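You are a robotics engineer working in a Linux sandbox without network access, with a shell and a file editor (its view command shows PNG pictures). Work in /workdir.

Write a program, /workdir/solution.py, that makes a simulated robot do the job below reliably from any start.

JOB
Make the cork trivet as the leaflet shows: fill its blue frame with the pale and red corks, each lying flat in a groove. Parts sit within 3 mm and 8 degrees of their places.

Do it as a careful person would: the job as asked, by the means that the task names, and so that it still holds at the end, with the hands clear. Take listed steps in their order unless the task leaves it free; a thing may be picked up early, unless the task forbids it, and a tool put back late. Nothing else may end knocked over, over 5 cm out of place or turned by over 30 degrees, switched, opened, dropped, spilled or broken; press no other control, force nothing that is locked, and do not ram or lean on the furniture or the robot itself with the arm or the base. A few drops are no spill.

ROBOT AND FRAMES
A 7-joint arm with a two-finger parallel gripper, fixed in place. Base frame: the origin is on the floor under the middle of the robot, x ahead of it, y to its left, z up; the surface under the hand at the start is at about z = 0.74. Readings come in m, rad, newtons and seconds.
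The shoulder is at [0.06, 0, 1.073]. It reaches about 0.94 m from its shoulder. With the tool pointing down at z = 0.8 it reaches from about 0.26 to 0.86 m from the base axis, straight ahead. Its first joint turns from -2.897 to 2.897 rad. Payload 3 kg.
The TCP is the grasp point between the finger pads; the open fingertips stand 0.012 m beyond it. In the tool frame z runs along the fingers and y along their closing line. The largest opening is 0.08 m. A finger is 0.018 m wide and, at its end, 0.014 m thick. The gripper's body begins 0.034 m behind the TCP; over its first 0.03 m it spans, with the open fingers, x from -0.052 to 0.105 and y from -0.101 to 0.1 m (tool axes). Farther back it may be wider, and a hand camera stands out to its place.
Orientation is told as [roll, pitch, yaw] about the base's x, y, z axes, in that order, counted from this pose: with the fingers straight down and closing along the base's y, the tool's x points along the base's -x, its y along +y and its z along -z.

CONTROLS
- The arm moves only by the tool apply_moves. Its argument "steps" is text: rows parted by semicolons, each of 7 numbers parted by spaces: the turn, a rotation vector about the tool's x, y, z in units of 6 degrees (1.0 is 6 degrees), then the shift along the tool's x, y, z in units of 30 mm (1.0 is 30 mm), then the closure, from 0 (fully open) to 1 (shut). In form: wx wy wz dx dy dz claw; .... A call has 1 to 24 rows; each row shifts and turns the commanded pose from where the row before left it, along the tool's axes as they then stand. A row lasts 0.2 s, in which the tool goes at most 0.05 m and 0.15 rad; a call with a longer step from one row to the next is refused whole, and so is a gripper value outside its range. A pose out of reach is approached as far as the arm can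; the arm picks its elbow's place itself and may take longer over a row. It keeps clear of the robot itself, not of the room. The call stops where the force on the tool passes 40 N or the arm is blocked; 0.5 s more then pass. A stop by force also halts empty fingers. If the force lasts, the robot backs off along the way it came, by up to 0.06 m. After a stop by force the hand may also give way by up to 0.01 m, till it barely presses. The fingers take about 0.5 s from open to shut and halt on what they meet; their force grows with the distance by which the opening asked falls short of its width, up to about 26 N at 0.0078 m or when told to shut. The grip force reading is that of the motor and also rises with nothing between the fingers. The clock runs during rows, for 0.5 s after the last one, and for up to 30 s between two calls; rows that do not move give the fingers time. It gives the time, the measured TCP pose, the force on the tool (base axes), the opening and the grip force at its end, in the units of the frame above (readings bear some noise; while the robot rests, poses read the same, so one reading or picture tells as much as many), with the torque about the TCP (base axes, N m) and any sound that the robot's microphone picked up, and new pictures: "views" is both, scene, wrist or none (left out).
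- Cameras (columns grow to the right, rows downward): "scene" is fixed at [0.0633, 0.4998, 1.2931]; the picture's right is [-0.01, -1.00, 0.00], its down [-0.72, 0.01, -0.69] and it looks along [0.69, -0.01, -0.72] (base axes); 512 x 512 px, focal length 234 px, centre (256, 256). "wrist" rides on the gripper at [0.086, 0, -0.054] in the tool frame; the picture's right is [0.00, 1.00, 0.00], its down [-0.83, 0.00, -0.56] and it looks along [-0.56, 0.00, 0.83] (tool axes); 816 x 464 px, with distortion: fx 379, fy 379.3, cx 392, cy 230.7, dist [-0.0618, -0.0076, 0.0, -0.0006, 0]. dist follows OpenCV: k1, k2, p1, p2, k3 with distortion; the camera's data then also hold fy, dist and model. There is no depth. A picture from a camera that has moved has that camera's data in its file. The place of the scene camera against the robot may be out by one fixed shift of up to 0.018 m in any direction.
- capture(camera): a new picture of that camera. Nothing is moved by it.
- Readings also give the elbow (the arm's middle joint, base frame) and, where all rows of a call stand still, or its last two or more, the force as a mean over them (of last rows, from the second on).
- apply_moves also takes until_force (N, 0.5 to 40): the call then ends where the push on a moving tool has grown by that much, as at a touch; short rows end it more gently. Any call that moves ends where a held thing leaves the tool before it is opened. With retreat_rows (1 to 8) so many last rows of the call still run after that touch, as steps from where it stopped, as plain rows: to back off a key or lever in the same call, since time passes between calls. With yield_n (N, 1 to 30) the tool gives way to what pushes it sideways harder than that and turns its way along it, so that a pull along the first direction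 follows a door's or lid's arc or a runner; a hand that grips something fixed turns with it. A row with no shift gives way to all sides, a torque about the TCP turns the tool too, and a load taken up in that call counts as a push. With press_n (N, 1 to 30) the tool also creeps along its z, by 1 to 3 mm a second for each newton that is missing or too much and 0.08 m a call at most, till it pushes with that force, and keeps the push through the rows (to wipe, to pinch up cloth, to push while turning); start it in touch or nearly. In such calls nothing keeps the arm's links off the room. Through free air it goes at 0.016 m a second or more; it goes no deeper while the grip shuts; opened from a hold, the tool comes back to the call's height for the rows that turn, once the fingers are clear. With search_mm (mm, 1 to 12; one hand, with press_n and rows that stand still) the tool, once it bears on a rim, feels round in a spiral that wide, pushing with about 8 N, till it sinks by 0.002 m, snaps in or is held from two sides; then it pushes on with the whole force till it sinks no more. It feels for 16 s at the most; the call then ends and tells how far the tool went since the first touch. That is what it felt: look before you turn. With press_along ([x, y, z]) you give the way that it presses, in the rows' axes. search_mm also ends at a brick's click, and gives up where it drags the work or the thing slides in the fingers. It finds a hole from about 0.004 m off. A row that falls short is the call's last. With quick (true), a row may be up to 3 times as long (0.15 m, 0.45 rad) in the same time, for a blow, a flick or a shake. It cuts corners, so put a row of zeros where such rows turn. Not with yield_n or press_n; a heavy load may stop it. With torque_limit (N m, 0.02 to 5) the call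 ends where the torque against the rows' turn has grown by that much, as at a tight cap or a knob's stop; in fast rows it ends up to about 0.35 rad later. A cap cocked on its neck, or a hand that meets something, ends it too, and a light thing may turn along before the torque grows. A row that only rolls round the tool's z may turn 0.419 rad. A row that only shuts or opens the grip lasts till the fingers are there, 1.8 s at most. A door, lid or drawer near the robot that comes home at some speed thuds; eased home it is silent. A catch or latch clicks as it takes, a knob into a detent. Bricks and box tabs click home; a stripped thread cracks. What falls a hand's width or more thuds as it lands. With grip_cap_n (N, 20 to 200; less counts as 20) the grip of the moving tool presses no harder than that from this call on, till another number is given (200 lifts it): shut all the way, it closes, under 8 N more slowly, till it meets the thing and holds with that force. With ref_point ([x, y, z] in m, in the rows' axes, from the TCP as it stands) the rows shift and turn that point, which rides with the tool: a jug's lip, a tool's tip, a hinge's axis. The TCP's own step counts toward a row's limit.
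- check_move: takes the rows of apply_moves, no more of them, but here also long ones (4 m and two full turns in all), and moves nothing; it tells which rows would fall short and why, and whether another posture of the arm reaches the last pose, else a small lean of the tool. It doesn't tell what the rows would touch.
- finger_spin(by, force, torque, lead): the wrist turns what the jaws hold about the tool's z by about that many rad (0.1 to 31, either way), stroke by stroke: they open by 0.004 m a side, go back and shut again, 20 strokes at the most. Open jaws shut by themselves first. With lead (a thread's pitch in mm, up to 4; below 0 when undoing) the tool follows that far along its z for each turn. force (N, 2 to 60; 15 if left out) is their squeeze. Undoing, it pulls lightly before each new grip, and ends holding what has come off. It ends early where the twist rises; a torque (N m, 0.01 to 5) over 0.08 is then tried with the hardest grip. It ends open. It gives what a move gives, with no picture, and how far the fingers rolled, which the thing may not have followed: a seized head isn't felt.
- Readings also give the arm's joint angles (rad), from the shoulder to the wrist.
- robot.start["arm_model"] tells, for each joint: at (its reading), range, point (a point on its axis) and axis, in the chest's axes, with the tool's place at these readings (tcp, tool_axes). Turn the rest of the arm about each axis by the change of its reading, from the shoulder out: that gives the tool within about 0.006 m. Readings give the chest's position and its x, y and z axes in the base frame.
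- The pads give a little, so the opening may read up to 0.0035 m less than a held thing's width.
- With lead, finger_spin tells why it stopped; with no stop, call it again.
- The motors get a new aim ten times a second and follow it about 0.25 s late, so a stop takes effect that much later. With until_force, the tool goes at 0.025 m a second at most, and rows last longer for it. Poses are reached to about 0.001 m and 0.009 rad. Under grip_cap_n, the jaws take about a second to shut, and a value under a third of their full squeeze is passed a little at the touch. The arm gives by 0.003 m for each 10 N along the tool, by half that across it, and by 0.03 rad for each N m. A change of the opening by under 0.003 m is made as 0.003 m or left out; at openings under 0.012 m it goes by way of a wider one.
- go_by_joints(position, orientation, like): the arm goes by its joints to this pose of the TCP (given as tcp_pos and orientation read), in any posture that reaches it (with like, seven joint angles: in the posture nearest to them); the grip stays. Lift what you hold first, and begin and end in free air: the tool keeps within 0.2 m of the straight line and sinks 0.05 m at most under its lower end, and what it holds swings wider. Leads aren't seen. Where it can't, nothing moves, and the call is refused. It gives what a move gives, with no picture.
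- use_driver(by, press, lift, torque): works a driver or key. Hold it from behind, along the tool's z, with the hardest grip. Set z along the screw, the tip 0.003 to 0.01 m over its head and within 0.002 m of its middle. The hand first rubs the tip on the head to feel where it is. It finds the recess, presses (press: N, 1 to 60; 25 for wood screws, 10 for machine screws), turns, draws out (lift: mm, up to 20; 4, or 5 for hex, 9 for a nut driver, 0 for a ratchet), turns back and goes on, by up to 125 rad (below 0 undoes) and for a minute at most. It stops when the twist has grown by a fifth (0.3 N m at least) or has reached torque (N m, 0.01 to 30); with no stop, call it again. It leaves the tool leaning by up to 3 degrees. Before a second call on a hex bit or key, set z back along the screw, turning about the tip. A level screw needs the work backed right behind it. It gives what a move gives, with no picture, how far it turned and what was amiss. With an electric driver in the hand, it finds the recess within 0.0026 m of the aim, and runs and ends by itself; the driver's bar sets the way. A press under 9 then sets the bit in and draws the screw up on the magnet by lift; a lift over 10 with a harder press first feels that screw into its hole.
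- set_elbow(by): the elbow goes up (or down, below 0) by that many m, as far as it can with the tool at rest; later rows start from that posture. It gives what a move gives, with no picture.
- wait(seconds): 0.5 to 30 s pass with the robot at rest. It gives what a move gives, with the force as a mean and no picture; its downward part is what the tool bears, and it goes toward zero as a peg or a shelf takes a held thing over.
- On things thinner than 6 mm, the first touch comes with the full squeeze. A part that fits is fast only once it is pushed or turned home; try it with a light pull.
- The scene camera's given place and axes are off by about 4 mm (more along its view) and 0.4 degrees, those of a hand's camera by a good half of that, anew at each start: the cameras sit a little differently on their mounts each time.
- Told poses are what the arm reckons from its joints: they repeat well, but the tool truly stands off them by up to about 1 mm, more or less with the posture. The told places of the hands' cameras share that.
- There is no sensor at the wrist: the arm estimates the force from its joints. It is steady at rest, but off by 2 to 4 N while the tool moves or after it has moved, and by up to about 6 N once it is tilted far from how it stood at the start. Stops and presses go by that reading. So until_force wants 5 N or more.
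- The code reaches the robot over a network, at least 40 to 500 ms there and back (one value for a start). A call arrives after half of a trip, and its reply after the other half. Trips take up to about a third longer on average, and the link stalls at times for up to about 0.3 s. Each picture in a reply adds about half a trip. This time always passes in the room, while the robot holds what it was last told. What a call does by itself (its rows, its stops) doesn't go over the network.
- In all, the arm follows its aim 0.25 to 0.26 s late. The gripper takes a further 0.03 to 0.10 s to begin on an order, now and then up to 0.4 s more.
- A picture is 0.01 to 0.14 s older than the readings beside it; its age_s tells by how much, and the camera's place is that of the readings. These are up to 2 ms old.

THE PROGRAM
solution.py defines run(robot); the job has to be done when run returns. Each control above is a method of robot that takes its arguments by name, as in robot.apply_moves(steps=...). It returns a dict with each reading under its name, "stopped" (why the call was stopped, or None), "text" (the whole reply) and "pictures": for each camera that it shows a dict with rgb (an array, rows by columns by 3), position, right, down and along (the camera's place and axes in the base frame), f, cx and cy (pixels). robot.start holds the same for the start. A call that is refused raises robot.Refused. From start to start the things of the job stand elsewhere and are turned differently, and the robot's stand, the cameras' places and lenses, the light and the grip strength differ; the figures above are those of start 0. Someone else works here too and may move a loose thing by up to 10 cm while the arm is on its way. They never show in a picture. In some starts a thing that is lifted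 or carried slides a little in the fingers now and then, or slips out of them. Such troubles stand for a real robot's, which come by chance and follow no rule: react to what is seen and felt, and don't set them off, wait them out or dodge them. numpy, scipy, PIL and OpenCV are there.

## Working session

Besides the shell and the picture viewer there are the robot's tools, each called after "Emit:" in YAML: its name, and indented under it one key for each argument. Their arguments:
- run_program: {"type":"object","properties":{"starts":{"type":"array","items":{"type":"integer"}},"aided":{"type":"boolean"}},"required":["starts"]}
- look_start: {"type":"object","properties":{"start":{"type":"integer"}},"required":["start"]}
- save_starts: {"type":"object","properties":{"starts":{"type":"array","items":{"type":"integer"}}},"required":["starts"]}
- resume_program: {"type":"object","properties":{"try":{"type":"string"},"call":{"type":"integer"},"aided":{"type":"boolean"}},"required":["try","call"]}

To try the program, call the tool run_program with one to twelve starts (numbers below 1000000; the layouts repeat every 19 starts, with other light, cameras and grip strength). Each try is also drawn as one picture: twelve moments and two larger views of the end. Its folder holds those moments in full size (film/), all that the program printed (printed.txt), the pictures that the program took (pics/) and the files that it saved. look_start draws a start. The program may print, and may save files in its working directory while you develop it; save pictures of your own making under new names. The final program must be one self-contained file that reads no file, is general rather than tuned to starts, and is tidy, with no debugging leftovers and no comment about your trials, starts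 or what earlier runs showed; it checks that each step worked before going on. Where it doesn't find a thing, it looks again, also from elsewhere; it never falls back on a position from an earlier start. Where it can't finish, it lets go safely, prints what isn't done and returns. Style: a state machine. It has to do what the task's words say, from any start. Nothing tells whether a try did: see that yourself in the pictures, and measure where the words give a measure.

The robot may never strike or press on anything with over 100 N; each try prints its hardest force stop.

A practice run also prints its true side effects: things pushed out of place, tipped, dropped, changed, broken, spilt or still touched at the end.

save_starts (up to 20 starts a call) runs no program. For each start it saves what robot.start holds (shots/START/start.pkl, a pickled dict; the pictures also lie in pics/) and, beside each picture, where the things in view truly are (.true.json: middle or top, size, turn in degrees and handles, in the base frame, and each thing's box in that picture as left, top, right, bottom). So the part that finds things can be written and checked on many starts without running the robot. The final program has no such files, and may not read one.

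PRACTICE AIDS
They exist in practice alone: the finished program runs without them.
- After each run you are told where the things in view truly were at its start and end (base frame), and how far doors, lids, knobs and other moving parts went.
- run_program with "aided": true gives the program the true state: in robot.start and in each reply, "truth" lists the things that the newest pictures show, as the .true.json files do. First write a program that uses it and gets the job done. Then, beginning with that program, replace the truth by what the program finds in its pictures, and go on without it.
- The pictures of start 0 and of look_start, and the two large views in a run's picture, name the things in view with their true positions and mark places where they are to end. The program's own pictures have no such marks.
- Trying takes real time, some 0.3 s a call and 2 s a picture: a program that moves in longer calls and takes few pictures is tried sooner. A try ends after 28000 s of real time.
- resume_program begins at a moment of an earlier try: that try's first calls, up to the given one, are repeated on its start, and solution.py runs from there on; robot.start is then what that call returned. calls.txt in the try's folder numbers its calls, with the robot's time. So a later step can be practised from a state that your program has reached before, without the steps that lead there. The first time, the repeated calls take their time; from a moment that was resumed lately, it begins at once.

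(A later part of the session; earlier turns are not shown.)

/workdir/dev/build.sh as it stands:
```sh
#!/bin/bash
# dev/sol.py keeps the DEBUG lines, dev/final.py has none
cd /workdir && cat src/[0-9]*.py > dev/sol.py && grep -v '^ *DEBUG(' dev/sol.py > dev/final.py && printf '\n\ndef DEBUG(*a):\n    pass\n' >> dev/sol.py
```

Emit:
run_program:
  starts: [34,35,36,37,38,39,43,44]
  aided: true

```text
start 34: the program ran to its end; ended at 606 s after 280 calls; force stops 0; side effects: none; picture: runs/022_start34/film.png
truly, at the start (base frame, m): trivet frame middle [0.487, 0.415, 0.75], turned -61.0 degrees; pale cork middle [0.643, 0.366, 0.751], turned 43.0 degrees; pale cork middle [0.571, 0.253, 0.751], turned 60.0 degrees; pale cork middle [0.411, 0.7, 0.751], turned -129.0 degrees; pale cork middle [0.557, 0.2, 0.751], turned -138.0 degrees; pale cork middle [0.424, 0.573, 0.751], turned -119.0 degrees; pale cork middle [0.657, 0.247, 0.751], turned 39.0 degrees; pale cork middle [0.806, 0.278, 0.751], turned 63.0 degrees; pale cork middle [0.672, 0.154, 0.751], turned -144.0 degrees; pale cork middle [0.776, 0.183, 0.751], turned 30.0 degrees; pale cork middle [0.341, 0.615, 0.751], turned -144.0 degrees; red cork middle [0.223, 0.682, 0.751], turned 89.0 degrees; red cork middle [0.325, 0.485, 0.751], turned -141.0 degrees; red cork middle [0.622, 0.316, 0.751], turned 82.0 degrees; red cork middle [0.344, 0.546, 0.751], turned 24.0 degrees; red cork middle [0.374, 0.776, 0.751], turned 9.0 degrees
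truly, at the end (base frame, m): trivet frame middle [0.487, 0.415, 0.75], turned -61.0 degrees; pale cork middle [0.498, 0.421, 0.758], turned -151.0 degrees; pale cork middle [0.428, 0.442, 0.758], turned -151.0 degrees; pale cork middle [0.455, 0.339, 0.758], turned 29.0 degrees; pale cork middle [0.405, 0.429, 0.758], turned 29.0 degrees; pale cork middle [0.519, 0.491, 0.758], turned -105.0 degrees; pale cork middle [0.568, 0.401, 0.758], turned -105.0 degrees; pale cork middle [0.477, 0.35, 0.758], turned -151.0 degrees; pale cork middle [0.545, 0.388, 0.758], turned -150.0 degrees; pale cork middle [0.475, 0.409, 0.758], turned -150.0 degrees; pale cork middle [0.495, 0.478, 0.758], turned -151.0 degrees; red cork middle [0.505, 0.381, 0.758], turned 119.0 degrees; red cork middle [0.468, 0.449, 0.758], turned 119.0 degrees; red cork middle [0.538, 0.428, 0.758], turned -105.0 degrees; red cork middle [0.525, 0.451, 0.758], turned 119.0 degrees; red cork middle [0.448, 0.378, 0.758], turned -61.0 degrees
[280] All corks lie in their grooves. | calls 280 cpu 53

start 35: the program ran to its end; ended at 634 s after 274 calls; force stops 0; side effects: none; picture: runs/022_start35/film.png
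truly, at the start (base frame, m): trivet frame middle [0.49, 0.335, 0.75], turned -117.0 degrees; pale cork middle [0.659, 0.271, 0.751], turned 63.0 degrees; pale cork middle [0.563, 0.18, 0.751], turned 72.0 degrees; pale cork middle [0.351, 0.571, 0.751], turned -140.0 degrees; pale cork middle [0.61, 0.114, 0.751], turned -121.0 degrees; pale cork middle [0.411, 0.523, 0.751], turned -136.0 degrees; pale cork middle [0.655, 0.154, 0.751], turned 28.0 degrees; pale cork middle [0.802, 0.163, 0.751], turned 44.0 degrees; pale cork middle [0.681, 0.059, 0.751], turned -157.0 degrees; pale cork middle [0.727, 0.119, 0.751], turned 26.0 degrees; pale cork middle [0.297, 0.508, 0.751], turned -153.0 degrees; red cork middle [0.258, 0.598, 0.751], turned 64.0 degrees; red cork middle [0.323, 0.43, 0.751], turned -160.0 degrees; red cork middle [0.595, 0.229, 0.751], turned 77.0 degrees; red cork middle [0.384, 0.475, 0.751], turned 13.0 degrees; red cork middle [0.319, 0.652, 0.751], turned 48.0 degrees
truly, at the end (base frame, m): trivet frame middle [0.49, 0.335, 0.75], turned -117.0 degrees; pale cork middle [0.409, 0.319, 0.758], turned -27.0 degrees; pale cork middle [0.57, 0.351, 0.758], turned 153.0 degrees; pale cork middle [0.48, 0.399, 0.758], turned -172.0 degrees; pale cork middle [0.548, 0.362, 0.758], turned -167.0 degrees; pale cork middle [0.478, 0.34, 0.758], turned 178.0 degrees; pale cork middle [0.501, 0.329, 0.758], turned 179.0 degrees; pale cork middle [0.432, 0.306, 0.758], turned -27.0 degrees; pale cork middle [0.501, 0.271, 0.758], turned -27.0 degrees; pale cork middle [0.524, 0.259, 0.758], turned 175.0 degrees; pale cork middle [0.457, 0.41, 0.758], turned -27.0 degrees; red cork middle [0.519, 0.392, 0.758], turned -170.0 degrees; red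 cork middle [0.438, 0.346, 0.758], turned 63.0 degrees; red cork middle [0.53, 0.3, 0.758], turned -159.0 degrees; red cork middle [0.542, 0.323, 0.758], turned 63.0 degrees; red cork middle [0.451, 0.37, 0.758], turned 63.0 degrees
[274] All corks lie in their grooves. | calls 274 cpu 50

start 36: the program ran to its end; ended at 1059 s after 408 calls; force stops 0; side effects: none; picture: runs/022_start36/film.png
truly, at the start (base frame, m): trivet frame middle [0.545, 0.289, 0.75], turned -150.0 degrees; pale cork middle [0.69, 0.219, 0.751], turned 60.0 degrees; pale cork middle [0.587, 0.11, 0.751], turned 53.0 degrees; pale cork middle [0.441, 0.505, 0.751], turned -116.0 degrees; pale cork middle [0.681, 0.07, 0.751], turned -168.0 degrees; pale cork middle [0.474, 0.427, 0.751], turned -135.0 degrees; pale cork middle [0.742, 0.092, 0.751], turned 51.0 degrees; pale cork middle [0.886, 0.167, 0.751], turned 10.0 degrees; pale cork middle [0.736, 0.019, 0.751], turned -148.0 degrees; pale cork middle [0.813, 0.065, 0.751], turned 14.0 degrees; pale cork middle [0.396, 0.437, 0.751], turned -158.0 degrees; red cork middle [0.333, 0.526, 0.751], turned 59.0 degrees; red cork middle [0.378, 0.346, 0.751], turned -166.0 degrees; red cork middle [0.663, 0.163, 0.751], turned 47.0 degrees; red cork middle [0.444, 0.391, 0.751], turned 26.0 degrees; red cork middle [0.36, 0.611, 0.751], turned -8.0 degrees
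truly, at the end (base frame, m): trivet frame middle [0.545, 0.289, 0.75], turned -150.0 degrees; pale cork middle [0.539, 0.3, 0.758], turned -76.0 degrees; pale cork middle [0.481, 0.296, 0.758], turned -76.0 degrees; pale cork middle [0.609, 0.282, 0.758], turned -76.0 degrees; pale cork middle [0.552, 0.278, 0.758], turned -76.0 degrees; pale cork middle [0.468, 0.319, 0.758], turned -60.0 degrees; pale cork middle [0.57, 0.349, 0.758], turned -59.0 degrees; pale cork middle [0.622, 0.259, 0.758], turned -60.0 degrees; pale cork middle [0.533, 0.207, 0.758], turned -60.0 degrees; pale cork middle [0.52, 0.229, 0.758], turned -76.0 degrees; pale cork middle [0.557, 0.371, 0.758], turned 120.0 degrees; red cork middle [0.49, 0.257, 0.758], turned 30.0 degrees; red cork middle [0.53, 0.34, 0.758], turned 30.0 degrees; red cork middle [0.511, 0.269, 0.758], turned -76.0 degrees; red cork middle [0.51, 0.394, 0.764], turned -68.0 degrees; red cork middle [0.582, 0.25, 0.758], turned -149.0 degrees
[408] Not done: a red cork of step 7. | calls 408 cpu 122

start 37: the program ran to its end; ended at 878 s after 397 calls; force stops 0; side effects: none; picture: runs/022_start37/film.png
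truly, at the start (base frame, m): trivet frame middle [0.589, 0.329, 0.75], turned -124.0 degrees; pale cork middle [0.78, 0.263, 0.751], turned 31.0 degrees; pale cork middle [0.627, 0.152, 0.751], turned 55.0 degrees; pale cork middle [0.488, 0.556, 0.751], turned -116.0 degrees; pale cork middle [0.736, 0.098, 0.751], turned -115.0 degrees; pale cork middle [0.543, 0.496, 0.751], turned -139.0 degrees; pale cork middle [0.878, 0.223, 0.751], turned 77.0 degrees; pale cork middle [0.87, 0.123, 0.751], turned 68.0 degrees; pale cork middle [0.666, 0.085, 0.751], turned -129.0 degrees; pale cork middle [0.768, -0.002, 0.751], turned 14.0 degrees; pale cork middle [0.396, 0.481, 0.751], turned -123.0 degrees; red cork middle [0.35, 0.566, 0.751], turned 60.0 degrees; red cork middle [0.402, 0.353, 0.751], turned -148.0 degrees; red cork middle [0.743, 0.169, 0.751], turned 64.0 degrees; red cork middle [0.457, 0.425, 0.751], turned 13.0 degrees; red cork middle [0.383, 0.603, 0.751], turned 29.0 degrees
truly, at the end (base frame, m): trivet frame middle [0.589, 0.329, 0.75], turned -124.0 degrees; pale cork middle [0.564, 0.409, 0.758], turned 152.0 degrees; pale cork middle [0.672, 0.337, 0.758], turned -34.0 degrees; pale cork middle [0.585, 0.394, 0.758], turned 146.0 degrees; pale cork middle [0.65, 0.351, 0.758], turned 144.0 degrees; pale cork middle [0.579, 0.337, 0.758], turned 146.0 degrees; pale cork middle [0.507, 0.322, 0.758], turned -34.0 degrees; pale cork middle [0.528, 0.308, 0.758], turned -34.0 degrees; pale cork middle [0.6, 0.323, 0.758], turned 146.0 degrees; pale cork middle [0.614, 0.25, 0.758], turned 129.0 degrees; pale cork middle [0.593, 0.264, 0.758], turned 137.0 degrees; red cork middle [0.553, 0.368, 0.758], turned -124.0 degrees; red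 cork middle [0.625, 0.383, 0.758], turned 143.0 degrees; red cork middle [0.624, 0.29, 0.758], turned -124.0 degrees; red cork middle [0.61, 0.362, 0.758], turned 56.0 degrees; red cork middle [0.538, 0.347, 0.758], turned -124.0 degrees
[397] All corks lie in their grooves. | calls 397 cpu 93

start 38: the program ran to its end; ended at 505 s after 229 calls; force stops 0; side effects: none; picture: runs/022_start38/film.png
truly, at the start (base frame, m): trivet frame middle [0.52, 0.44, 0.75], turned -55.0 degrees; pale cork middle [0.697, 0.373, 0.751], turned 50.0 degrees; pale cork middle [0.579, 0.269, 0.751], turned 92.0 degrees; pale cork middle [0.399, 0.662, 0.751], turned -118.0 degrees; pale cork middle [0.633, 0.203, 0.751], turned -106.0 degrees; pale cork middle [0.468, 0.587, 0.751], turned -153.0 degrees; pale cork middle [0.686, 0.292, 0.751], turned 38.0 degrees; pale cork middle [0.849, 0.322, 0.751], turned 21.0 degrees; pale cork middle [0.734, 0.153, 0.751], turned -107.0 degrees; pale cork middle [0.762, 0.21, 0.751], turned 4.0 degrees; pale cork middle [0.347, 0.637, 0.751], turned -143.0 degrees; red cork middle [0.28, 0.676, 0.751], turned 76.0 degrees; red cork middle [0.346, 0.501, 0.751], turned -127.0 degrees; red cork middle [0.64, 0.36, 0.751], turned 72.0 degrees; red cork middle [0.4, 0.545, 0.751], turned 4.0 degrees; red cork middle [0.403, 0.744, 0.751], turned 3.0 degrees
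truly, at the end (base frame, m): trivet frame middle [0.52, 0.44, 0.75], turned -55.0 degrees; pale cork middle [0.602, 0.435, 0.758], turned 35.0 degrees; pale cork middle [0.53, 0.447, 0.758], turned -145.0 degrees; pale cork middle [0.522, 0.505, 0.758], turned 35.0 degrees; pale cork middle [0.459, 0.461, 0.758], turned -78.0 degrees; pale cork middle [0.544, 0.519, 0.758], turned -79.0 degrees; pale cork middle [0.58, 0.419, 0.758], turned -77.0 degrees; pale cork middle [0.496, 0.361, 0.758], turned 35.0 degrees; pale cork middle [0.517, 0.375, 0.758], turned -77.0 degrees; pale cork middle [0.438, 0.446, 0.758], turned 35.0 degrees; pale cork middle [0.509, 0.432, 0.758], turned -78.0 degrees; red cork middle [0.541, 0.408, 0.758], turned 124.0 degrees; red cork middle [0.498, 0.471, 0.758], turned -55.0 degrees; red cork middle [0.57, 0.458, 0.758], turned -55.0 degrees; red cork middle [0.555, 0.479, 0.758], turned -81.0 degrees; red cork middle [0.47, 0.421, 0.758], turned -55.0 degrees
[229] All corks lie in their grooves. | calls 229 cpu 44

start 39: the program ran to its end; ended at 503 s after 226 calls; force stops 0; side effects: none; picture: runs/022_start39/film.png
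truly, at the start (base frame, m): trivet frame middle [0.545, 0.394, 0.75], turned 136.0 degrees; pale cork middle [0.709, 0.323, 0.751], turned 57.0 degrees; pale cork middle [0.61, 0.227, 0.751], turned 58.0 degrees; pale cork middle [0.379, 0.608, 0.751], turned -112.0 degrees; pale cork middle [0.57, 0.194, 0.751], turned -137.0 degrees; pale cork middle [0.477, 0.565, 0.751], turned -108.0 degrees; pale cork middle [0.694, 0.233, 0.751], turned 61.0 degrees; pale cork middle [0.864, 0.278, 0.751], turned 14.0 degrees; pale cork middle [0.667, 0.117, 0.751], turned -93.0 degrees; pale cork middle [0.849, 0.216, 0.751], turned 58.0 degrees; pale cork middle [0.359, 0.544, 0.751], turned -150.0 degrees; red cork middle [0.363, 0.714, 0.751], turned 61.0 degrees; red cork middle [0.42, 0.333, 0.751], turned -161.0 degrees; red cork middle [0.625, 0.283, 0.751], turned 64.0 degrees; red cork middle [0.375, 0.425, 0.751], turned -4.0 degrees; red cork middle [0.315, 0.642, 0.751], turned 43.0 degrees
truly, at the end (base frame, m): trivet frame middle [0.545, 0.394, 0.75], turned 136.0 degrees; pale cork middle [0.536, 0.385, 0.758], turned -96.0 degrees; pale cork middle [0.534, 0.458, 0.758], turned -96.0 degrees; pale cork middle [0.48, 0.402, 0.758], turned -96.0 degrees; pale cork middle [0.627, 0.406, 0.758], turned -96.0 degrees; pale cork middle [0.538, 0.313, 0.758], turned -134.0 degrees; pale cork middle [0.609, 0.386, 0.758], turned -96.0 degrees; pale cork middle [0.555, 0.331, 0.758], turned -134.0 degrees; pale cork middle [0.553, 0.404, 0.758], turned -134.0 degrees; pale cork middle [0.464, 0.384, 0.758], turned -134.0 degrees; pale cork middle [0.551, 0.477, 0.758], turned -96.0 degrees; red cork middle [0.518, 0.348, 0.758], turned 136.0 degrees;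 red cork middle [0.517, 0.421, 0.758], turned -93.0 degrees; red cork middle [0.589, 0.423, 0.758], turned 136.0 degrees; red cork middle [0.571, 0.441, 0.758], turned -92.0 degrees; red cork middle [0.592, 0.35, 0.758], turned -93.0 degrees
[226] All corks lie in their grooves. | calls 226 cpu 38

start 43: the program ran to its end; ended at 533 s after 206 calls; force stops 0; side effects: none; picture: runs/022_start43/film.png
truly, at the start (base frame, m): trivet frame middle [0.565, 0.267, 0.75], turned -152.0 degrees; pale cork middle [0.72, 0.198, 0.751], turned 52.0 degrees; pale cork middle [0.619, 0.099, 0.751], turned 64.0 degrees; pale cork middle [0.447, 0.504, 0.751], turned -126.0 degrees; pale cork middle [0.664, 0.035, 0.751], turned -100.0 degrees; pale cork middle [0.507, 0.459, 0.751], turned -134.0 degrees; pale cork middle [0.732, 0.114, 0.751], turned 28.0 degrees; pale cork middle [0.873, 0.132, 0.751], turned 45.0 degrees; pale cork middle [0.778, -0.036, 0.751], turned -126.0 degrees; pale cork middle [0.836, 0.038, 0.751], turned 5.0 degrees; pale cork middle [0.386, 0.47, 0.751], turned -151.0 degrees; red cork middle [0.334, 0.52, 0.751], turned 64.0 degrees; red cork middle [0.371, 0.337, 0.751], turned -156.0 degrees; red cork middle [0.671, 0.164, 0.751], turned 61.0 degrees; red cork middle [0.472, 0.388, 0.751], turned 0.0 degrees; red cork middle [0.269, 0.5, 0.751], turned -97.0 degrees
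truly, at the end (base frame, m): trivet frame middle [0.565, 0.267, 0.75], turned -152.0 degrees; pale cork middle [0.489, 0.3, 0.758], turned -118.0 degrees; pale cork middle [0.501, 0.277, 0.758], turned -118.0 degrees; pale cork middle [0.572, 0.256, 0.758], turned -118.0 degrees; pale cork middle [0.581, 0.349, 0.758], turned 118.0 degrees; pale cork middle [0.641, 0.234, 0.758], turned 118.0 degrees; pale cork middle [0.593, 0.326, 0.758], turned -117.0 degrees; pale cork middle [0.63, 0.257, 0.758], turned 117.0 degrees; pale cork middle [0.549, 0.186, 0.758], turned -118.0 degrees; pale cork middle [0.559, 0.278, 0.758], turned -118.0 degrees; pale cork middle [0.537, 0.209, 0.758], turned 117.0 degrees; red cork middle [0.6, 0.285, 0.758], turned -117.0 degrees; red cork middle [0.53, 0.307, 0.758], turned -117.0 degrees; red cork middle [0.531, 0.249, 0.758], turned -117.0 degrees; red cork middle [0.553, 0.319, 0.758], turned -117.0 degrees; red cork middle [0.578, 0.216, 0.758], turned -152.0 degrees
[206] All corks lie in their grooves. | calls 206 cpu 32

start 44: the program ran to its end; ended at 771 s after 317 calls; force stops 0; side effects: none; picture: runs/022_start44/film.png
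truly, at the start (base frame, m): trivet frame middle [0.564, 0.412, 0.75], turned 52.0 degrees; pale cork middle [0.72, 0.329, 0.751], turned 57.0 degrees; pale cork middle [0.625, 0.268, 0.751], turned 79.0 degrees; pale cork middle [0.49, 0.667, 0.751], turned -90.0 degrees; pale cork middle [0.705, 0.204, 0.751], turned -109.0 degrees; pale cork middle [0.504, 0.549, 0.751], turned -141.0 degrees; pale cork middle [0.591, 0.231, 0.751], turned 39.0 degrees; pale cork middle [0.881, 0.278, 0.751], turned 9.0 degrees; pale cork middle [0.76, 0.097, 0.751], turned -148.0 degrees; pale cork middle [0.795, 0.165, 0.751], turned 24.0 degrees; pale cork middle [0.423, 0.649, 0.751], turned -126.0 degrees; red cork middle [0.388, 0.599, 0.751], turned 98.0 degrees; red cork middle [0.397, 0.501, 0.751], turned -166.0 degrees; red cork middle [0.683, 0.295, 0.751], turned 65.0 degrees; red cork middle [0.464, 0.513, 0.751], turned 29.0 degrees; red cork middle [0.473, 0.776, 0.751], turned 21.0 degrees
truly, at the end (base frame, m): trivet frame middle [0.564, 0.412, 0.75], turned 52.0 degrees; pale cork middle [0.566, 0.477, 0.758], turned -38.0 degrees; pale cork middle [0.647, 0.413, 0.758], turned 171.0 degrees; pale cork middle [0.502, 0.396, 0.758], turned 142.0 degrees; pale cork middle [0.627, 0.429, 0.758], turned 172.0 degrees; pale cork middle [0.563, 0.347, 0.758], turned -38.0 degrees; pale cork middle [0.583, 0.331, 0.758], turned 180.0 degrees; pale cork middle [0.481, 0.411, 0.758], turned 142.0 degrees; pale cork middle [0.545, 0.492, 0.758], turned 174.0 degrees; pale cork middle [0.555, 0.42, 0.758], turned 142.0 degrees; pale cork middle [0.574, 0.405, 0.758], turned -38.0 degrees; red cork middle [0.589, 0.442, 0.758], turned -168.0 degrees; red cork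 middle [0.613, 0.39, 0.758], turned -128.0 degrees; red cork middle [0.525, 0.362, 0.758], turned -165.0 degrees; red cork middle [0.597, 0.37, 0.758], turned -172.0 degrees; red cork middle [0.531, 0.454, 0.758], turned 52.0 degrees
[317] All corks lie in their grooves. | calls 317 cpu 71
```

```bash
cd /workdir; dev/build.sh; python3 dev/lint.py; cp dev/final.py solution.py; wc -l solution.py; dev/odd.sh 022_start36 | head -80
```

```text
undefined set()
1905 lines; >120: 0 >132: 0 max 120
[]
1904 solution.py
== 022_start36
[15] FAULT drop [0.469 0.329 0.807] -9
[15] Recovering from trouble in the state carry: dropped.
[15] INTERRUPTED <class '<run_path>.Interrupted'> 
[15] state recover
[18] state inspect
[21] inspect 3 [-0.3 -0.3  0. ] -0.04
[21] stray pale True 0.9 (array([0.4576, 0.3577, 0.7522]), 1)
[30] FAULT ghost
[31] GONE [0.436  0.1788 0.751 ]
[49] check 0.81 24.0 11.0
[49] state inspect
[52] inspect 3 [0.1 0.  0. ] 0.06
[52] groove 2 False 1.0 18.6 0.6 False
[58] aim (array([0.7, 0.7, 2.2]), (0.2))
[61] check 0.85 23.5 11.5
[61] state inspect
[64] inspect 3 [0.  0.2 0. ] 0.01
[64] groove 3 False 1.0 18.3 0.3 False
[71] FAULT drop [0.531 0.341 0.807] -30
[71] Recovering from trouble in the state carry: dropped.
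[71] INTERRUPTED <class '<run_path>.Interrupted'> 
[71] state recover
[74] state inspect
[77] inspect 3 [-0.1  0.2  0. ] -0.03
[129] FAULT drop [0.411 0.393 0.807] 74
[129] Recovering from trouble in the state carry: dropped.
[129] INTERRUPTED <class '<run_path>.Interrupted'> 
[129] state recover
[132] state inspect
[135] inspect 3 [-0.1 -0.1  0. ] 0.04
[151] FAULT drop [0.639 0.279 0.807] -6
[151] Recovering from trouble in the state carry: dropped.
[151] INTERRUPTED <class '<run_path>.Interrupted'> 
[151] state recover
[154] state inspect
[157] inspect 3 [0.1 0.2 0. ] 0.0
[173] aim (array([-3.2, -0.5,  0.7]), (0.1))
[182] aim (array([ 0.2,  0.8, -2. ]), (0.1))
[192] FAULT drop [0.606 0.141 0.807] 77
[192] Recovering from trouble in the state carry: dropped.
[192] INTERRUPTED <class '<run_path>.Interrupted'> 
[192] state recover
[195] state inspect
[198] inspect 3 [-0.2  0.   0. ] -0.02
[212] state put_aside
[225] state roll
[226] roll [0.8882 0.1694 0.751 ] [ 31. -14.  29.] 12.4
[229] state roll
[230] roll [0.8752 0.1672 0.751 ] [30. -9. 24.] 13.1
[242] check 0.79 23.9 13.2
[242] state inspect
[245] inspect 3 [ 0.2 -0.   0. ] 0.01
[245] groove 15 False 1.0 18.5 0.4 False
[255] state shove
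[260] state inspect
[263] inspect 3 [-0.1  0.1  0. ] 0.05
[263] state shove
[269] state inspect
[272] inspect 3 [ 0.2 -0.3  0. ] -0.03
[272] state shove
[277] state inspect
[280] inspect 3 [0.1 0.2 0. ] 0.02
[280] state shove
[285] state inspect
[288] inspect 3 [-0.3 -0.2  0. ] -0.03
[288] state shove
[293] state inspect
[296] inspect 3 [ 0.1 -0.   0. ] -0.08
[296] state shove
[301] state inspect
[304] inspect 3 [-0.   0.2  0. ] 0.08
[304] state shove
[309] state inspect
[312] inspect 3 [0.1 0.2 0. ] -0.02
[312] state shove
[317] state inspect
[320] inspect 3 [-0.1 -0.2  0. ] -0.0
[320] state search
[323] state inspect
```

```bash
cd /workdir; cat src/80_job.py
```

```text
# ------------------------------------------------------------------------------------ the job

class Stuck(Exception):
    """The job cannot go on."""


class Interrupted(Exception):
    """A move was stopped or found no way, or a cork left the fingers."""


class Job:
    """The state machine.  Each state is a method that returns the next state.

    find_frame -> find_leaflet -> measure -> choose
    choose -> approach -> grasp -> carry -> aim -> lay -> check -> choose
    choose -> search | roll | shove | inspect -> choose, and at last choose -> finish
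    grasp | carry | aim | lay -> put_aside -> choose;  any interrupted state -> recover
    """
    MAX_VISITS = 60

    def __init__(self, robot):
        self.robot = robot
        self.arm = Arm(robot)
        self.camera = HandCamera(robot.start)
        self.dice = np.random.default_rng(0)
        self.shots, self.frame, self.leaflet, self.scene = [], None, None, None
        self.visits = Counter()  # of each state, since the last cork was seated
        self.most_filled = 0
        self.failed_grips, self.used_spots, self.given_up = [], [], []
        self.false_places = []  # where a cork was sought in vain, since the last cork was seated
        self.groove = self.cork = self.grip = self.held = self.lay_pose = self.stroke = None
        self.to_groove = False  # the cork being fetched goes straight into the groove
        self.in_doubt = False  # the frame needs a look before the work goes on
        self.inspected = False  # nothing was laid since the frame's last inspection

    def run(self):
        state = self.find_frame
        try:
            while state is not None:
                self.visits[state.__name__] += 1
                DEBUG("state", state.__name__)
                if self.visits[state.__name__] > self.MAX_VISITS:
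                    raise Stuck(f"no progress in the state {state.__name__}")
                try:
                    state = state()
                except (Interrupted, ValueError, cv2.error) as trouble:
                    print(f"Recovering from trouble in the state {state.__name__}: {trouble}.")
                    DEBUG("INTERRUPTED", type(trouble), __import__("traceback").format_exc() if not isinstance(trouble, Interrupted) else "")
                    state = self.recover if self.scene else self.find_frame
        except (Stuck, self.robot.Refused) as trouble:
            print(f"Giving up: {trouble}.")
            self.let_go()
        self.report()

    # Moving

    def go(self, path, **options):
        if not self.arm.move(path, **options):
            raise Interrupted(self.arm.reply["stopped"])

    def travel(self, goal, via=(), look=True):
        path = self.scene.route(self.arm.pose(), goal, via)
        if path is None:
            raise Interrupted("no clear way")
        self.go(path, look=look, step=0.02 if self.holding() else 0.04)

    def holding(self):
        return self.arm.opening == 0 and self.arm.gap() > 0.012

    def let_go(self):
        """Set a held cork down where the hand is, and draw the hand back."""
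        arm = self.arm
        if self.holding():
            pose = arm.pose()
            arm.move([replace(pose, position=at_height(pose.position, TIP_BEYOND_TCP + 0.008))], feel=True)
            arm.set_opening(arm.gap() + GRIP_PLAY)
        if arm.pose().position[2] < TABLE_Z + 0.1:
            arm.move([arm.pose().backed(HOVER)])

    def report(self):
        if self.scene is None:
            print("Not done: the frame and the leaflet were not found, and no cork is laid.")
            return
        missing = [f"a {groove.colour} cork of step {groove.step}"
                   for groove in self.scene.grooves if not groove.filled]
        print("Not done: " + ", ".join(missing) + "." if missing else "All corks lie in their grooves.")

    # Looking

    def viewpoint(self, target, yaw, height, back):
        """The pose that puts the camera `height` over the table and `back` short of the target."""
        eye = at_height(target, height) - back * heading(yaw)
        pose = self.arm.unwound(Pose(target, yaw).placing(self.camera.offset, eye))
        for _ in range(30):
            if np.linalg.norm(self.arm.wrist(pose)[0] - self.arm.shoulder) < self.arm.stretch - 0.02:
                break
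            pose = pose.shifted(-0.01 * heading(self.arm.bearing(pose.position)))
        return pose

    def shot_from(self, pose):
        """A picture from a pose high over the table."""
        if not self.arm.move([pose], look=True):
            self.arm.look()
        return self.arm.reply

    def shots_from(self, poses):
        """Pictures from those of the poses to which there is a clear way."""
        self.arm.opening = FULL_OPENING
        for pose in poses:
            if self.scene.allows(pose) and self.scene.route(self.arm.pose(), pose):
                self.travel(pose)
                yield self.arm.reply

    def view(self, reply=None):
        view = self.camera.view(reply or self.arm.reply)
        self.scene.leaflet.hide_in(view)
        return view

    def table_view(self, reply=None):
        """A view in which the frame and the corks on it are hidden."""
        scene = self.scene
        body = scene.frame.to_world(box_corners([-FRAME_HALF, -FRAME_HALF, 0], [FRAME_HALF, FRAME_HALF, FRAME_HEIGHT]))
        return self.view(reply).without([body, *(cork.hull() for cork in scene.seated() + scene.astray())])

    def lies_apart(self, cork, views):
        """Whether a cork is too far from the frame to lean on it, or all views show it lying clear."""
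        distance = self.scene.frame.distance(cork.centre)
        shares = (cover_share(view, cork, colour_mask(view, cork.colour)) for view in views)
        return distance > 0.05 or (distance > 0.025 and all(share is None or share > 0.85 for share in shares))

    def letdowns(self, cork):
        """How often a cork was sought in vain where this one seems to lie."""
        return sum(np.linalg.norm(cork.centre - place) < 0.015 for place in self.false_places)

    def forget(self, cork):
        """Drop a cork that is not where it seemed to be."""
        self.false_places.append(cork.centre)
        self.scene.loose = [other for other in self.scene.loose if other is not cork]

    def note_corks(self, reply=None):
        """Take over what a picture shows of the corks on the table."""
        scene, astray, view = self.scene, self.scene.astray(), self.table_view(reply)
        masks = {colour: colour_mask(view, colour) for colour in (PALE, RED)}
        for cork in scene.loose[:]:
            share = cover_share(view, cork, masks[cork.colour])
            if share is not None and np.linalg.norm(cork.centre - view.origin) < 0.5:
                if share < 0.35:
                    scene.loose.remove(cork)
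                elif share < 0.85:
                    cork.trust = 0.0
        for cork in find_corks(view, scene.on_bare_table):
            rivals = [other for other in scene.loose if cork.overlaps(other)]
            better = all(cork.trust > 0.75 * other.trust and other not in astray for other in rivals)
            if better and self.letdowns(cork) < 3:
                scene.loose = [other for other in scene.loose if other not in rivals] + [cork]

    def note_grooves(self, views):
        """Take over which grooves are filled, and which corks are propped up in theirs."""
        scene = self.scene
        for groove in scene.grooves:
            seated = groove.cork(scene.frame)
            others = [other.cork(scene.frame) for other in scene.grooves if other.filled and other is not groove]
            cork, agrees = fit_seat(views, seated, others)
            DEBUG("groove", scene.grooves.index(groove), groove.filled, round(agrees, 2), round(1000 * cork.height(), 1), round(np.degrees(cork.slope()), 1), shows_empty(views, seated))
            if agrees > 0.55:
                groove.filled = not cork.propped()
                if cork.propped():
                    scene.loose.append(cork)
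            elif shows_empty(views, seated):
                groove.filled = False

    def note_strays(self, views):
        """Take over the corks on and next to the frame that lie in no groove of theirs."""
        scene, block = self.scene, Block(views, self.scene.frame, self.scene.table)
        for colour in (PALE, RED):
            for _ in range(4):
                known = scene.seated() + scene.loose
                wanted = sum(groove.colour == colour for groove in scene.grooves)
                some_missing = sum(cork.colour == colour for cork in known) < wanted
                cork, score = block.further_cork(colour, known)
                DEBUG("stray", colour, some_missing, round(score, 2), cork and (cork.centre.round(4), round(np.degrees(cork.slope()))))
                if score < (0.08 if some_missing else 0.3) or cork.height() < 0.008 or self.letdowns(cork) > 4:
                    break
                scene.loose.append(cork if cork.raised() else lying_cork(colour, cork.centre, yaw_of(cork.axis)))

    def cork_again(self, cork):
        """A cork as the last picture shows it; None if it is not there.

        A cork on the frame whose outline stays unclear is taken where the inspections keep finding it.
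        """
        scene = self.scene
        if cork in scene.astray():
            seen = refit_cork(self.view(), cork, 0.0015 * np.eye(3), [0.08 * UP, 0.05 * np.cross(UP, cork.axis)])
            if seen is None and self.letdowns(cork) >= 2:
                seen = cork
            scene.loose[scene.loose.index(cork)], self.in_doubt = seen or cork, seen is None
        else:
            self.note_corks()
            seen = min((other for other in scene.loose if other.colour == cork.colour and other.overlaps(cork)),
                       key=lambda other: np.linalg.norm(other.centre - cork.centre), default=None)
        if seen is None:
            self.forget(cork)
        return seen

    def frame_behind(self, cork):
        """The frame as the last picture shows it behind a cork, and whether that is at its known place."""
        known, view = self.scene.frame, self.view().without([cork.hull(0.001)])
        bare = view.without(other.hull(0.001) for other in self.scene.seated())
        frame = fit_frame([bare], known, (8, 4, 2), slack=0.002)
        DEBUG("frame", (1000 * (frame.centre - known.centre)).round(1), round(np.degrees(frame.yaw - known.yaw), 2), has_moved(bare, frame))
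        if has_moved(bare, frame):
            frame = seek_frame([view], known) if has_moved(bare, known) else known
        return frame, frame.offset(known) < 0.004

    # Choosing

    def best_grip(self, grips, target=None):
        """The cheapest of the grips; with a target, one that can lay its cork there."""
        def cost(grip):
            way = np.linalg.norm(grip.cork.centre - target.centre) if target else 0.0
            return grip.cost + way + sum(grip.resembles(failed) for failed in self.failed_grips)

        return next((grip for grip in sorted(grips, key=cost)
                     if not target or self.scene.ways_to_lay(grip.held(), target)), None)

    def clearing(self, corks):
        """The state that gets one of the corks to a better place, or a cork that is in its way; or None."""
        scene, self.to_groove = self.scene, False
        neighbours = [other for other in scene.loose
                      if any(np.linalg.norm(other.centre - cork.centre) < 0.13 for cork in corks)
                      and all(np.linalg.norm(other.centre - spot) > 0.03 for spot in self.used_spots)]
        for some, leaning in ((corks, False), (corks, True), (neighbours, False), (neighbours, True)):
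            self.grip = self.best_grip(grip for cork in some for grip in scene.grips(cork, leaning))
            if self.grip:
                return self.approach
        for cork in corks if self.visits["roll"] < 16 else ():
            self.cork, self.stroke = cork, scene.best_rolling_stroke(cork, self.dice)
            if self.stroke:
                return self.roll
        return self.shoving(corks)

    def shoving(self, corks):
        """The state that shoves one of the corks, another way after each two tries; or None."""
        strokes = [stroke for cork in corks for stroke in self.scene.shoves(cork)]
        if not strokes or self.visits["shove"] >= 8:
            return None
        self.stroke = strokes[self.visits["shove"] // 2 % len(strokes)]
        return self.shove

    # States

    def find_frame(self):
        """Look where the pictures suggest the frame, and failing that along an arc round the robot."""
        arm, tries = self.arm, self.visits["find_frame"] - 1
        start = arm.pose()
        arm.opening, self.camera.correction = FULL_OPENING, np.zeros(6)
        pictures = (self.robot.capture(camera="scene") if tries else self.robot.start)["pictures"].values()
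        spots = sorted((spot for picture in pictures for spot in spot_frames(View(picture), start.position, 0.7)),
                       key=lambda spot: spot[0])
        home = arm.bearing(measured_pose(self.robot.start)[0])
        places = [frame.centre for _, frame in spots[:3]]
        places += [at_height(0.55 * heading(home + turn), 0) for turn in (0, 0.6, -0.6)]
        arm.move([Pose(at_height(start.position, 0.32), start.yaw)])
        for place in places[tries // 2:]:
            shot = self.shot_from(self.viewpoint(place, arm.bearing(place), 0.36, 0.17))
            spots = spot_frames(self.camera.view(shot), place, 0.3)
            if spots and np.linalg.norm(spots[0][1].centre - place) > 0.06:
                place = spots[0][1].centre
                shot = self.shot_from(self.viewpoint(place, arm.bearing(place), 0.36, 0.17))
                spots = spot_frames(self.camera.view(shot), place, 0.3)
            DEBUG("spots", [round(spot[0], 3) for spot in spots])
            if spots and spots[0][0] < 0.09:
                self.camera.balance(shot, spots[0][1])
                self.shots, self.frame = [shot], fit_frame([self.camera.view(shot)], spots[0][1], (14, 5))
                return self.find_leaflet
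        if tries >= 3:
            raise Stuck("the frame is not to be seen")
        return self.find_frame

    def find_leaflet(self):
        """Find the leaflet behind the frame, which the hand has to keep clear of."""
        yaw = self.arm.bearing(self.frame.centre)
        for left, height in ((-0.08, 0.31), (0.08, 0.33), (0.0, 0.42), (-0.14, 0.38)):
            target = self.frame.centre + left * heading(yaw + np.pi / 2)
            self.shots.append(self.shot_from(self.viewpoint(target, yaw, height, 0.16)))
            self.leaflet = find_leaflet([self.camera.view(shot) for shot in self.shots], self.frame)
            if self.leaflet is not None:
                return self.measure
        return self.find_frame

    def measure(self):
        """Calibrate the hand camera on the empty frame, and map the table and the corks."""
        centre, yaw = self.frame.centre, self.leaflet.yaw
        aside = 0.27 * heading(yaw + np.pi / 2)
        right, first, middle, second, left = (self.shot_from(self.viewpoint(*place)) for place in (
            (centre - aside, yaw, 0.35, 0.17), (centre, yaw - 1.2, 0.24, 0.11), (centre, yaw, 0.20, 0.11),
            (centre, yaw + 1.2, 0.24, 0.11), (centre + aside, yaw, 0.35, 0.17)))
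        frame, error = self.camera.calibrate([*self.shots[:2], first, middle, second], self.frame)
        DEBUG("calibration", error)
        if error > 0.6 + 0.2 * self.visits["measure"]:
            return self.find_frame
        facing = [self.camera.view(shot) for shot in (*self.shots[:2], right, middle, left)]
        leaflet = find_leaflet(facing, frame) or self.leaflet
        views = [self.camera.view(shot) for shot in (*self.shots[:2], right, first, middle, second, left)]
        for view in views:
            leaflet.hide_in(view)
        table = find_table(views, frame, leaflet)
        if table is None:
            return self.find_frame
        if heading(frame.yaw + np.pi / 2) @ heading(table.yaw) < 0:
            frame = frame.shifted([0, 0, np.pi])
        self.scene = Scene(self.arm, frame, leaflet, table)
        for shot in (self.shots[0], right, left):
            self.note_corks(shot)
        DEBUG("corks", Counter(cork.colour for cork in self.scene.loose))
        return self.choose

    def choose(self):
        """Clear the frame of strays, else take a cork for the next groove."""
        scene = self.scene
        filled = len(scene.seated())
        if filled > self.most_filled:
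            self.most_filled, self.visits, self.false_places = filled, Counter(), []
        self.groove = next((groove for groove in scene.grooves
                            if not groove.filled and groove not in self.given_up), None)
        if self.in_doubt or (self.groove is None and not self.inspected):
            return self.inspect
        astray = scene.astray()
        if astray:
            propped = scene.propped() if self.visits["shove"] < 2 else []
            state = self.shoving(propped) or self.clearing([max(astray, key=Cork.height)]) or self.clearing(astray)
            if state:
                return state
        if self.groove is None:
            return self.finish
        target = self.groove.cork(scene.frame)
        corks = [cork for cork in scene.loose if cork.colour == target.colour and cork not in astray]
        if not any(target.overlaps(cork) for cork in astray):
            self.to_groove = True
            self.grip = self.best_grip((grip for cork in corks for grip in scene.grips(cork)), target)
            state = self.approach if self.grip else self.clearing(corks)
            if state:
                return state
            if self.visits["search"] < 3:
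                return self.search
        self.given_up.append(self.groove)
        return self.choose

    def search(self):
        """Look over the table for corks, from more places each time."""
        scene, table, rounds = self.scene, self.scene.table, self.visits["search"]
        foot, middle = table.to_local(scene.leaflet.foot)
        places = [[(0.0, left, 0.0, 0.33) for left in (-0.27, 0.0, 0.27)],
                  [(foot, middle - 0.3, -0.3, 0.24), (-0.05, -0.4, 0.0, 0.24), (-0.05, -0.15, 0.0, 0.22),
                   (-0.05, 0.15, 0.0, 0.22), (-0.05, 0.4, 0.0, 0.24), (foot, middle + 0.3, 0.3, 0.24)],
                  [(foot, middle + 0.28, -0.7, 0.22), (0.02, 0.15, -1.2, 0.2), (0.02, 0.3, 1.2, 0.24),
                   (0.02, -0.15, 1.2, 0.2), (0.02, -0.3, -1.2, 0.24), (foot, middle - 0.28, 0.7, 0.22)]][rounds - 1]
        known = len(scene.loose)
        for shot in self.shots_from(self.viewpoint(table.to_world(back, left), table.yaw + turn, height, 0.16)
                                    for back, left, turn, height in places):
            self.note_corks(shot)
            if len(scene.loose) > known:
                self.visits["search"] = 0
                return self.choose
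        self.in_doubt = rounds < 3
        return self.choose

    def approach(self):
        """Hover over the cork, and see that it still lies there."""
        scene, planned = self.scene, self.grip
        self.failed_grips.append(planned)
        self.arm.opening = planned.opening()
        self.travel(planned.pose.backed(HOVER))
        cork = self.cork_again(planned.cork)
        if cork is None:
            DEBUG("GONE", planned.cork.centre.round(4))
            return self.choose
        self.grip = planned.following(cork)
        moved = np.linalg.norm(cork.centre - planned.cork.centre) + 0.03 * abs(self.grip.pose.yaw - planned.pose.yaw)
        leeway = scene.leeway(self.grip.way_in(), planned.opening(), scene.small_things([cork]))
        DEBUG("grip", planned.kind, cork.colour, cork.centre.round(4), np.degrees(self.grip.pose.angles()).round(), "moved", (1000 * (cork.centre - planned.cork.centre)).round(1), round(cork.trust, 1), round(1000 * leeway, 1))
        if moved > 0.012 or leeway < -0.001:
            self.failed_grips.pop()
            return self.choose
        return self.grasp

    def grasp(self):
        """Go down, shut the fingers, see from their gap that they hold the cork, and lift it."""
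        grip, arm = self.grip, self.arm
        self.go([grip.pose.backed(HOVER - 0.015)])
        self.go([grip.pose], feel=True)
        arm.set_opening(0.0)
        DEBUG("gap", arm.gap())
        if not self.holding():
            self.forget(grip.cork)
            raise Interrupted("the fingers missed the cork")
        self.in_doubt = grip.cork in self.scene.astray()
        self.scene.loose.remove(grip.cork)
        self.held = grip.held()
        self.to_groove &= abs(arm.gap() + 0.001 - GRIP_WIDTH[grip.kind]) < 0.003
        loosened = grip.pose.backed(0.012)
        height = self.held.carried(loosened.axes(), loosened.position).height()
        self.go([loosened, loosened.shifted(UP * max(CARRY_HEIGHT - height, 0.015))], step=0.015)
        self.failed_grips.pop()
        return self.carry if self.to_groove else self.put_aside

    def carry(self):
        """Bring the cork over its groove, turning it before it gets over the frame."""
        scene = self.scene
        target = self.groove.cork(scene.frame)
        ways = scene.ways_to_lay(self.held, target)
        if not ways:
            return self.put_aside
        self.lay_pose = ways[0]
        goal = self.lay_pose.shifted(UP * (CARRY_HEIGHT - target.height()))
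        line = np.linspace(self.arm.pose().position, goal.position, 60)
        entry = line[max(np.argmax(scene.frame.distance(line) < 0.035) - 1, 0)]
        self.travel(goal, via=[replace(goal, position=entry)])
        return self.aim

    def aim(self):
        """See how the cork sits in the fingers and where the frame stands, and line the two up."""
        scene, (tcp, axes) = self.scene, measured_pose(self.arm.reply)
        if not self.holding():
            raise Interrupted("the cork is gone")
        expected = self.held.carried(axes, tcp)
        slides, turns = (axes * [0.002, 0.001, 0.003]).T, [0.06 * axes[:, 1]]
        cork = refit_cork(self.camera.view(self.arm.reply), expected, slides, turns)
        DEBUG("aim", cork and ((1000 * (cork.centre - expected.centre) @ axes).round(1), round(np.degrees(cork.slope()), 1)))
        frame, in_place = self.frame_behind(cork or expected)
        if self.visits["aim"] > 3 and self.inspected:
            cork, frame = cork or expected, frame if in_place else scene.frame
        elif cork is None or not in_place:
            scene.frame, self.in_doubt = frame, True
            return self.put_aside
        self.held = cork.carried(axes.T, -axes.T @ tcp)
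        ways = scene.ways_to_lay(self.held, self.groove.cork(frame))
        ways = [pose for pose in ways if abs(pose.yaw - self.lay_pose.yaw) < 0.3]
        if not ways:
            return self.put_aside
        self.lay_pose = min(ways, key=lambda pose: abs(pose.angles() - self.lay_pose.angles()).sum())
        return self.lay

    def lay(self):
        """Lower the cork as far as the fingers may go and let go, unless it meets something on the way."""
        arm, width, hover = self.arm, GRIP_WIDTH[self.grip.kind], self.arm.pose()
        release = self.scene.lowest_release(self.lay_pose, width)
        lined_up = release.shifted(UP * max(hover.position[2] - release.position[2] - 0.004, 0.003))
        arm.move([lined_up, release], feel=True)
        short = measured_pose(arm.reply)[0][2] - release.position[2]
        DEBUG("lay", self.groove.step, arm.reply["stopped"], round(1000 * (release.position - self.lay_pose.position)[2], 1), (1000 * (measured_pose(arm.reply)[0] - release.position)).round(1))
        if not self.holding():
            raise Interrupted("the cork is gone")
        if short > 0.007:
            self.go([hover], look=True, step=0.015)
            self.in_doubt = self.visits["lay"] % 2 == 0
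            return self.put_aside if self.in_doubt else self.aim
        self.inspected = False
        arm.set_opening(width + RELEASE_PLAY)
        self.go([release.shifted(UP * 0.04)], look=True)
        return self.check

    def check(self):
        """See that the cork lies flat in its groove; in doubt, have the frame inspected."""
        frame, in_place = self.frame_behind(self.groove.cork(self.scene.frame))
        cork, agrees = fit_seat([self.view()], self.groove.cork(frame), self.scene.seated())
        DEBUG("check", round(agrees, 2), round(1000 * cork.height(), 1), round(np.degrees(cork.slope()), 1))
        self.groove.filled = in_place and agrees > 0.7 and not cork.propped() and cork.height() < DIVIDER_HEIGHT + 0.004
        self.in_doubt = not self.groove.filled
        return self.choose

    def put_aside(self):
        """Set the held cork down on a free spot of the table."""
        scene, arm = self.scene, self.arm
        now, opening = arm.pose(), min(arm.gap() + 0.012, FULL_OPENING)
        things = scene.small_things()
        height = self.held.carried(now.axes(), now.position).height()
        rest = CORK_RADIUS + 0.001 + CORK_LENGTH / 2 * abs((now.axes() @ self.held.axis)[2])
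        for spot, turn in itertools.product(scene.free_spots(now.position), np.radians([0, 30, -30, 60, -60, 90, -90])):
            pose = arm.unwound(replace(now, yaw=now.yaw + turn).placing(self.held.centre, at_height(spot, rest)))
            pose = pose.shifted(UP * max(0.003 - scene.finger_room(pose, opening, things[:0]), 0))
            above = pose.shifted(UP * (max(height, CARRY_HEIGHT) - rest))
            if (all(scene.allows(p, 0.015) and scene.finger_room(p, opening, things) > 0.0025
                    for p in (pose, pose.backed(HOVER))) and scene.route(now, above)):
                self.travel(above, look=False)
                arm.move([pose], feel=True)
                self.in_doubt |= measured_pose(arm.reply)[0][2] > pose.position[2] + 0.007
                arm.set_opening(opening)
                self.used_spots.append(spot)
                scene.loose.append(lying_cork(self.held.colour, spot, yaw_of(pose.axes() @ self.held.axis)))
                self.go([pose.backed(HOVER)], look=True)
                self.note_corks()
                return self.choose
        raise Stuck("there is no free spot for the cork in hand")

    def roll(self):
        """Roll or draw a cork that no grip gets at, by a light stroke over its top."""
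        self.arm.opening = FULL_OPENING
        self.travel(self.stroke[0])
        cork = self.cork_again(self.cork)
        if cork is not None and np.linalg.norm(cork.centre - self.cork.centre) < 0.003:
            stroke = [pose.shifted(cork.centre - self.cork.centre) for pose in self.stroke]
            DEBUG("roll", cork.centre.round(4), np.degrees(stroke[0].angles()).round(), round(1000 * self.scene.leeway(stroke, FULL_OPENING, self.scene.small_things([cork])), 1))
            self.go(stroke[1:3], step=0.01)
            self.go(stroke[3:], step=0.01)
            self.go([stroke[-1].backed(0.04)], look=True)
            self.scene.loose.remove(cork)
            self.note_corks()
        return self.choose

    def shove(self):
        """Push a cork a little way with the shut fingertips."""
        start, end = self.stroke
        self.arm.set_opening(0.0)
        self.travel(start.backed(0.04), look=False)
        self.in_doubt = True
        self.go([start], feel=True)
        self.arm.move([end], feel=True)
        self.go([self.arm.pose().backed(HOVER)], look=True)
        self.note_corks()
        return self.choose

    def recover(self):
        """After a stop or a lost cork: get the hand clear and empty, and have the frame looked at."""
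        arm, self.in_doubt = self.arm, True
        if self.holding():
            arm.move([arm.pose().shifted(UP * 0.015)], step=0.015)
        if self.holding():
            return self.put_aside
        if arm.pose().position[2] < TABLE_Z + 0.1:
            arm.move([arm.pose().backed(0.04)])
        arm.set_opening(FULL_OPENING)
        self.note_corks(arm.look())
        return self.choose

    def inspect(self):
        """Look at the frame from three sides, and take over where it stands and what lies in and on it."""
        scene = self.scene
        centre, yaw = scene.frame.centre, scene.table.yaw
        turns = (-1.2, 0.0, 1.2) if self.arm.pose().yaw < yaw else (1.2, 0.0, -1.2)
        shots = list(self.shots_from(self.viewpoint(centre, yaw + turn, 0.20, 0.13) for turn in turns))
        if len(shots) < 3:
            shots += self.shots_from(self.viewpoint(centre, yaw + turn, 0.25, 0.19) for turn in (-0.7, 0.7))
        if not shots:
            raise Interrupted("no clear way")
        views = [self.view(shot) for shot in shots]
        frame = seek_frame(views, scene.frame)
        DEBUG("inspect", len(shots), (1000 * (frame.centre - scene.frame.centre)).round(1), round(np.degrees(frame.yaw - scene.frame.yaw), 2))
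        offset, scene.frame = frame.offset(scene.frame), frame
        if offset > 0.01 and self.visits["inspect"] % 4:
            return self.inspect
        scene.loose = [cork for cork in scene.loose if frame.distance(cork.centre) > 0.025]
        self.note_grooves(views)
        for shot in shots:
            self.note_corks(shot)
        table_views = [self.table_view(shot) for shot in shots]
        scene.loose = [cork for cork in scene.loose if cork in scene.propped() or self.lies_apart(cork, table_views)]
        self.note_strays(views)
        self.in_doubt, self.inspected = False, True
        return self.choose

    def finish(self):
        """Take the hand well clear of the trivet."""
        self.travel(self.viewpoint(self.scene.frame.centre, self.scene.table.yaw, 0.32, 0.2), look=False)
        return None


def run(robot):
    Job(robot).run()
```

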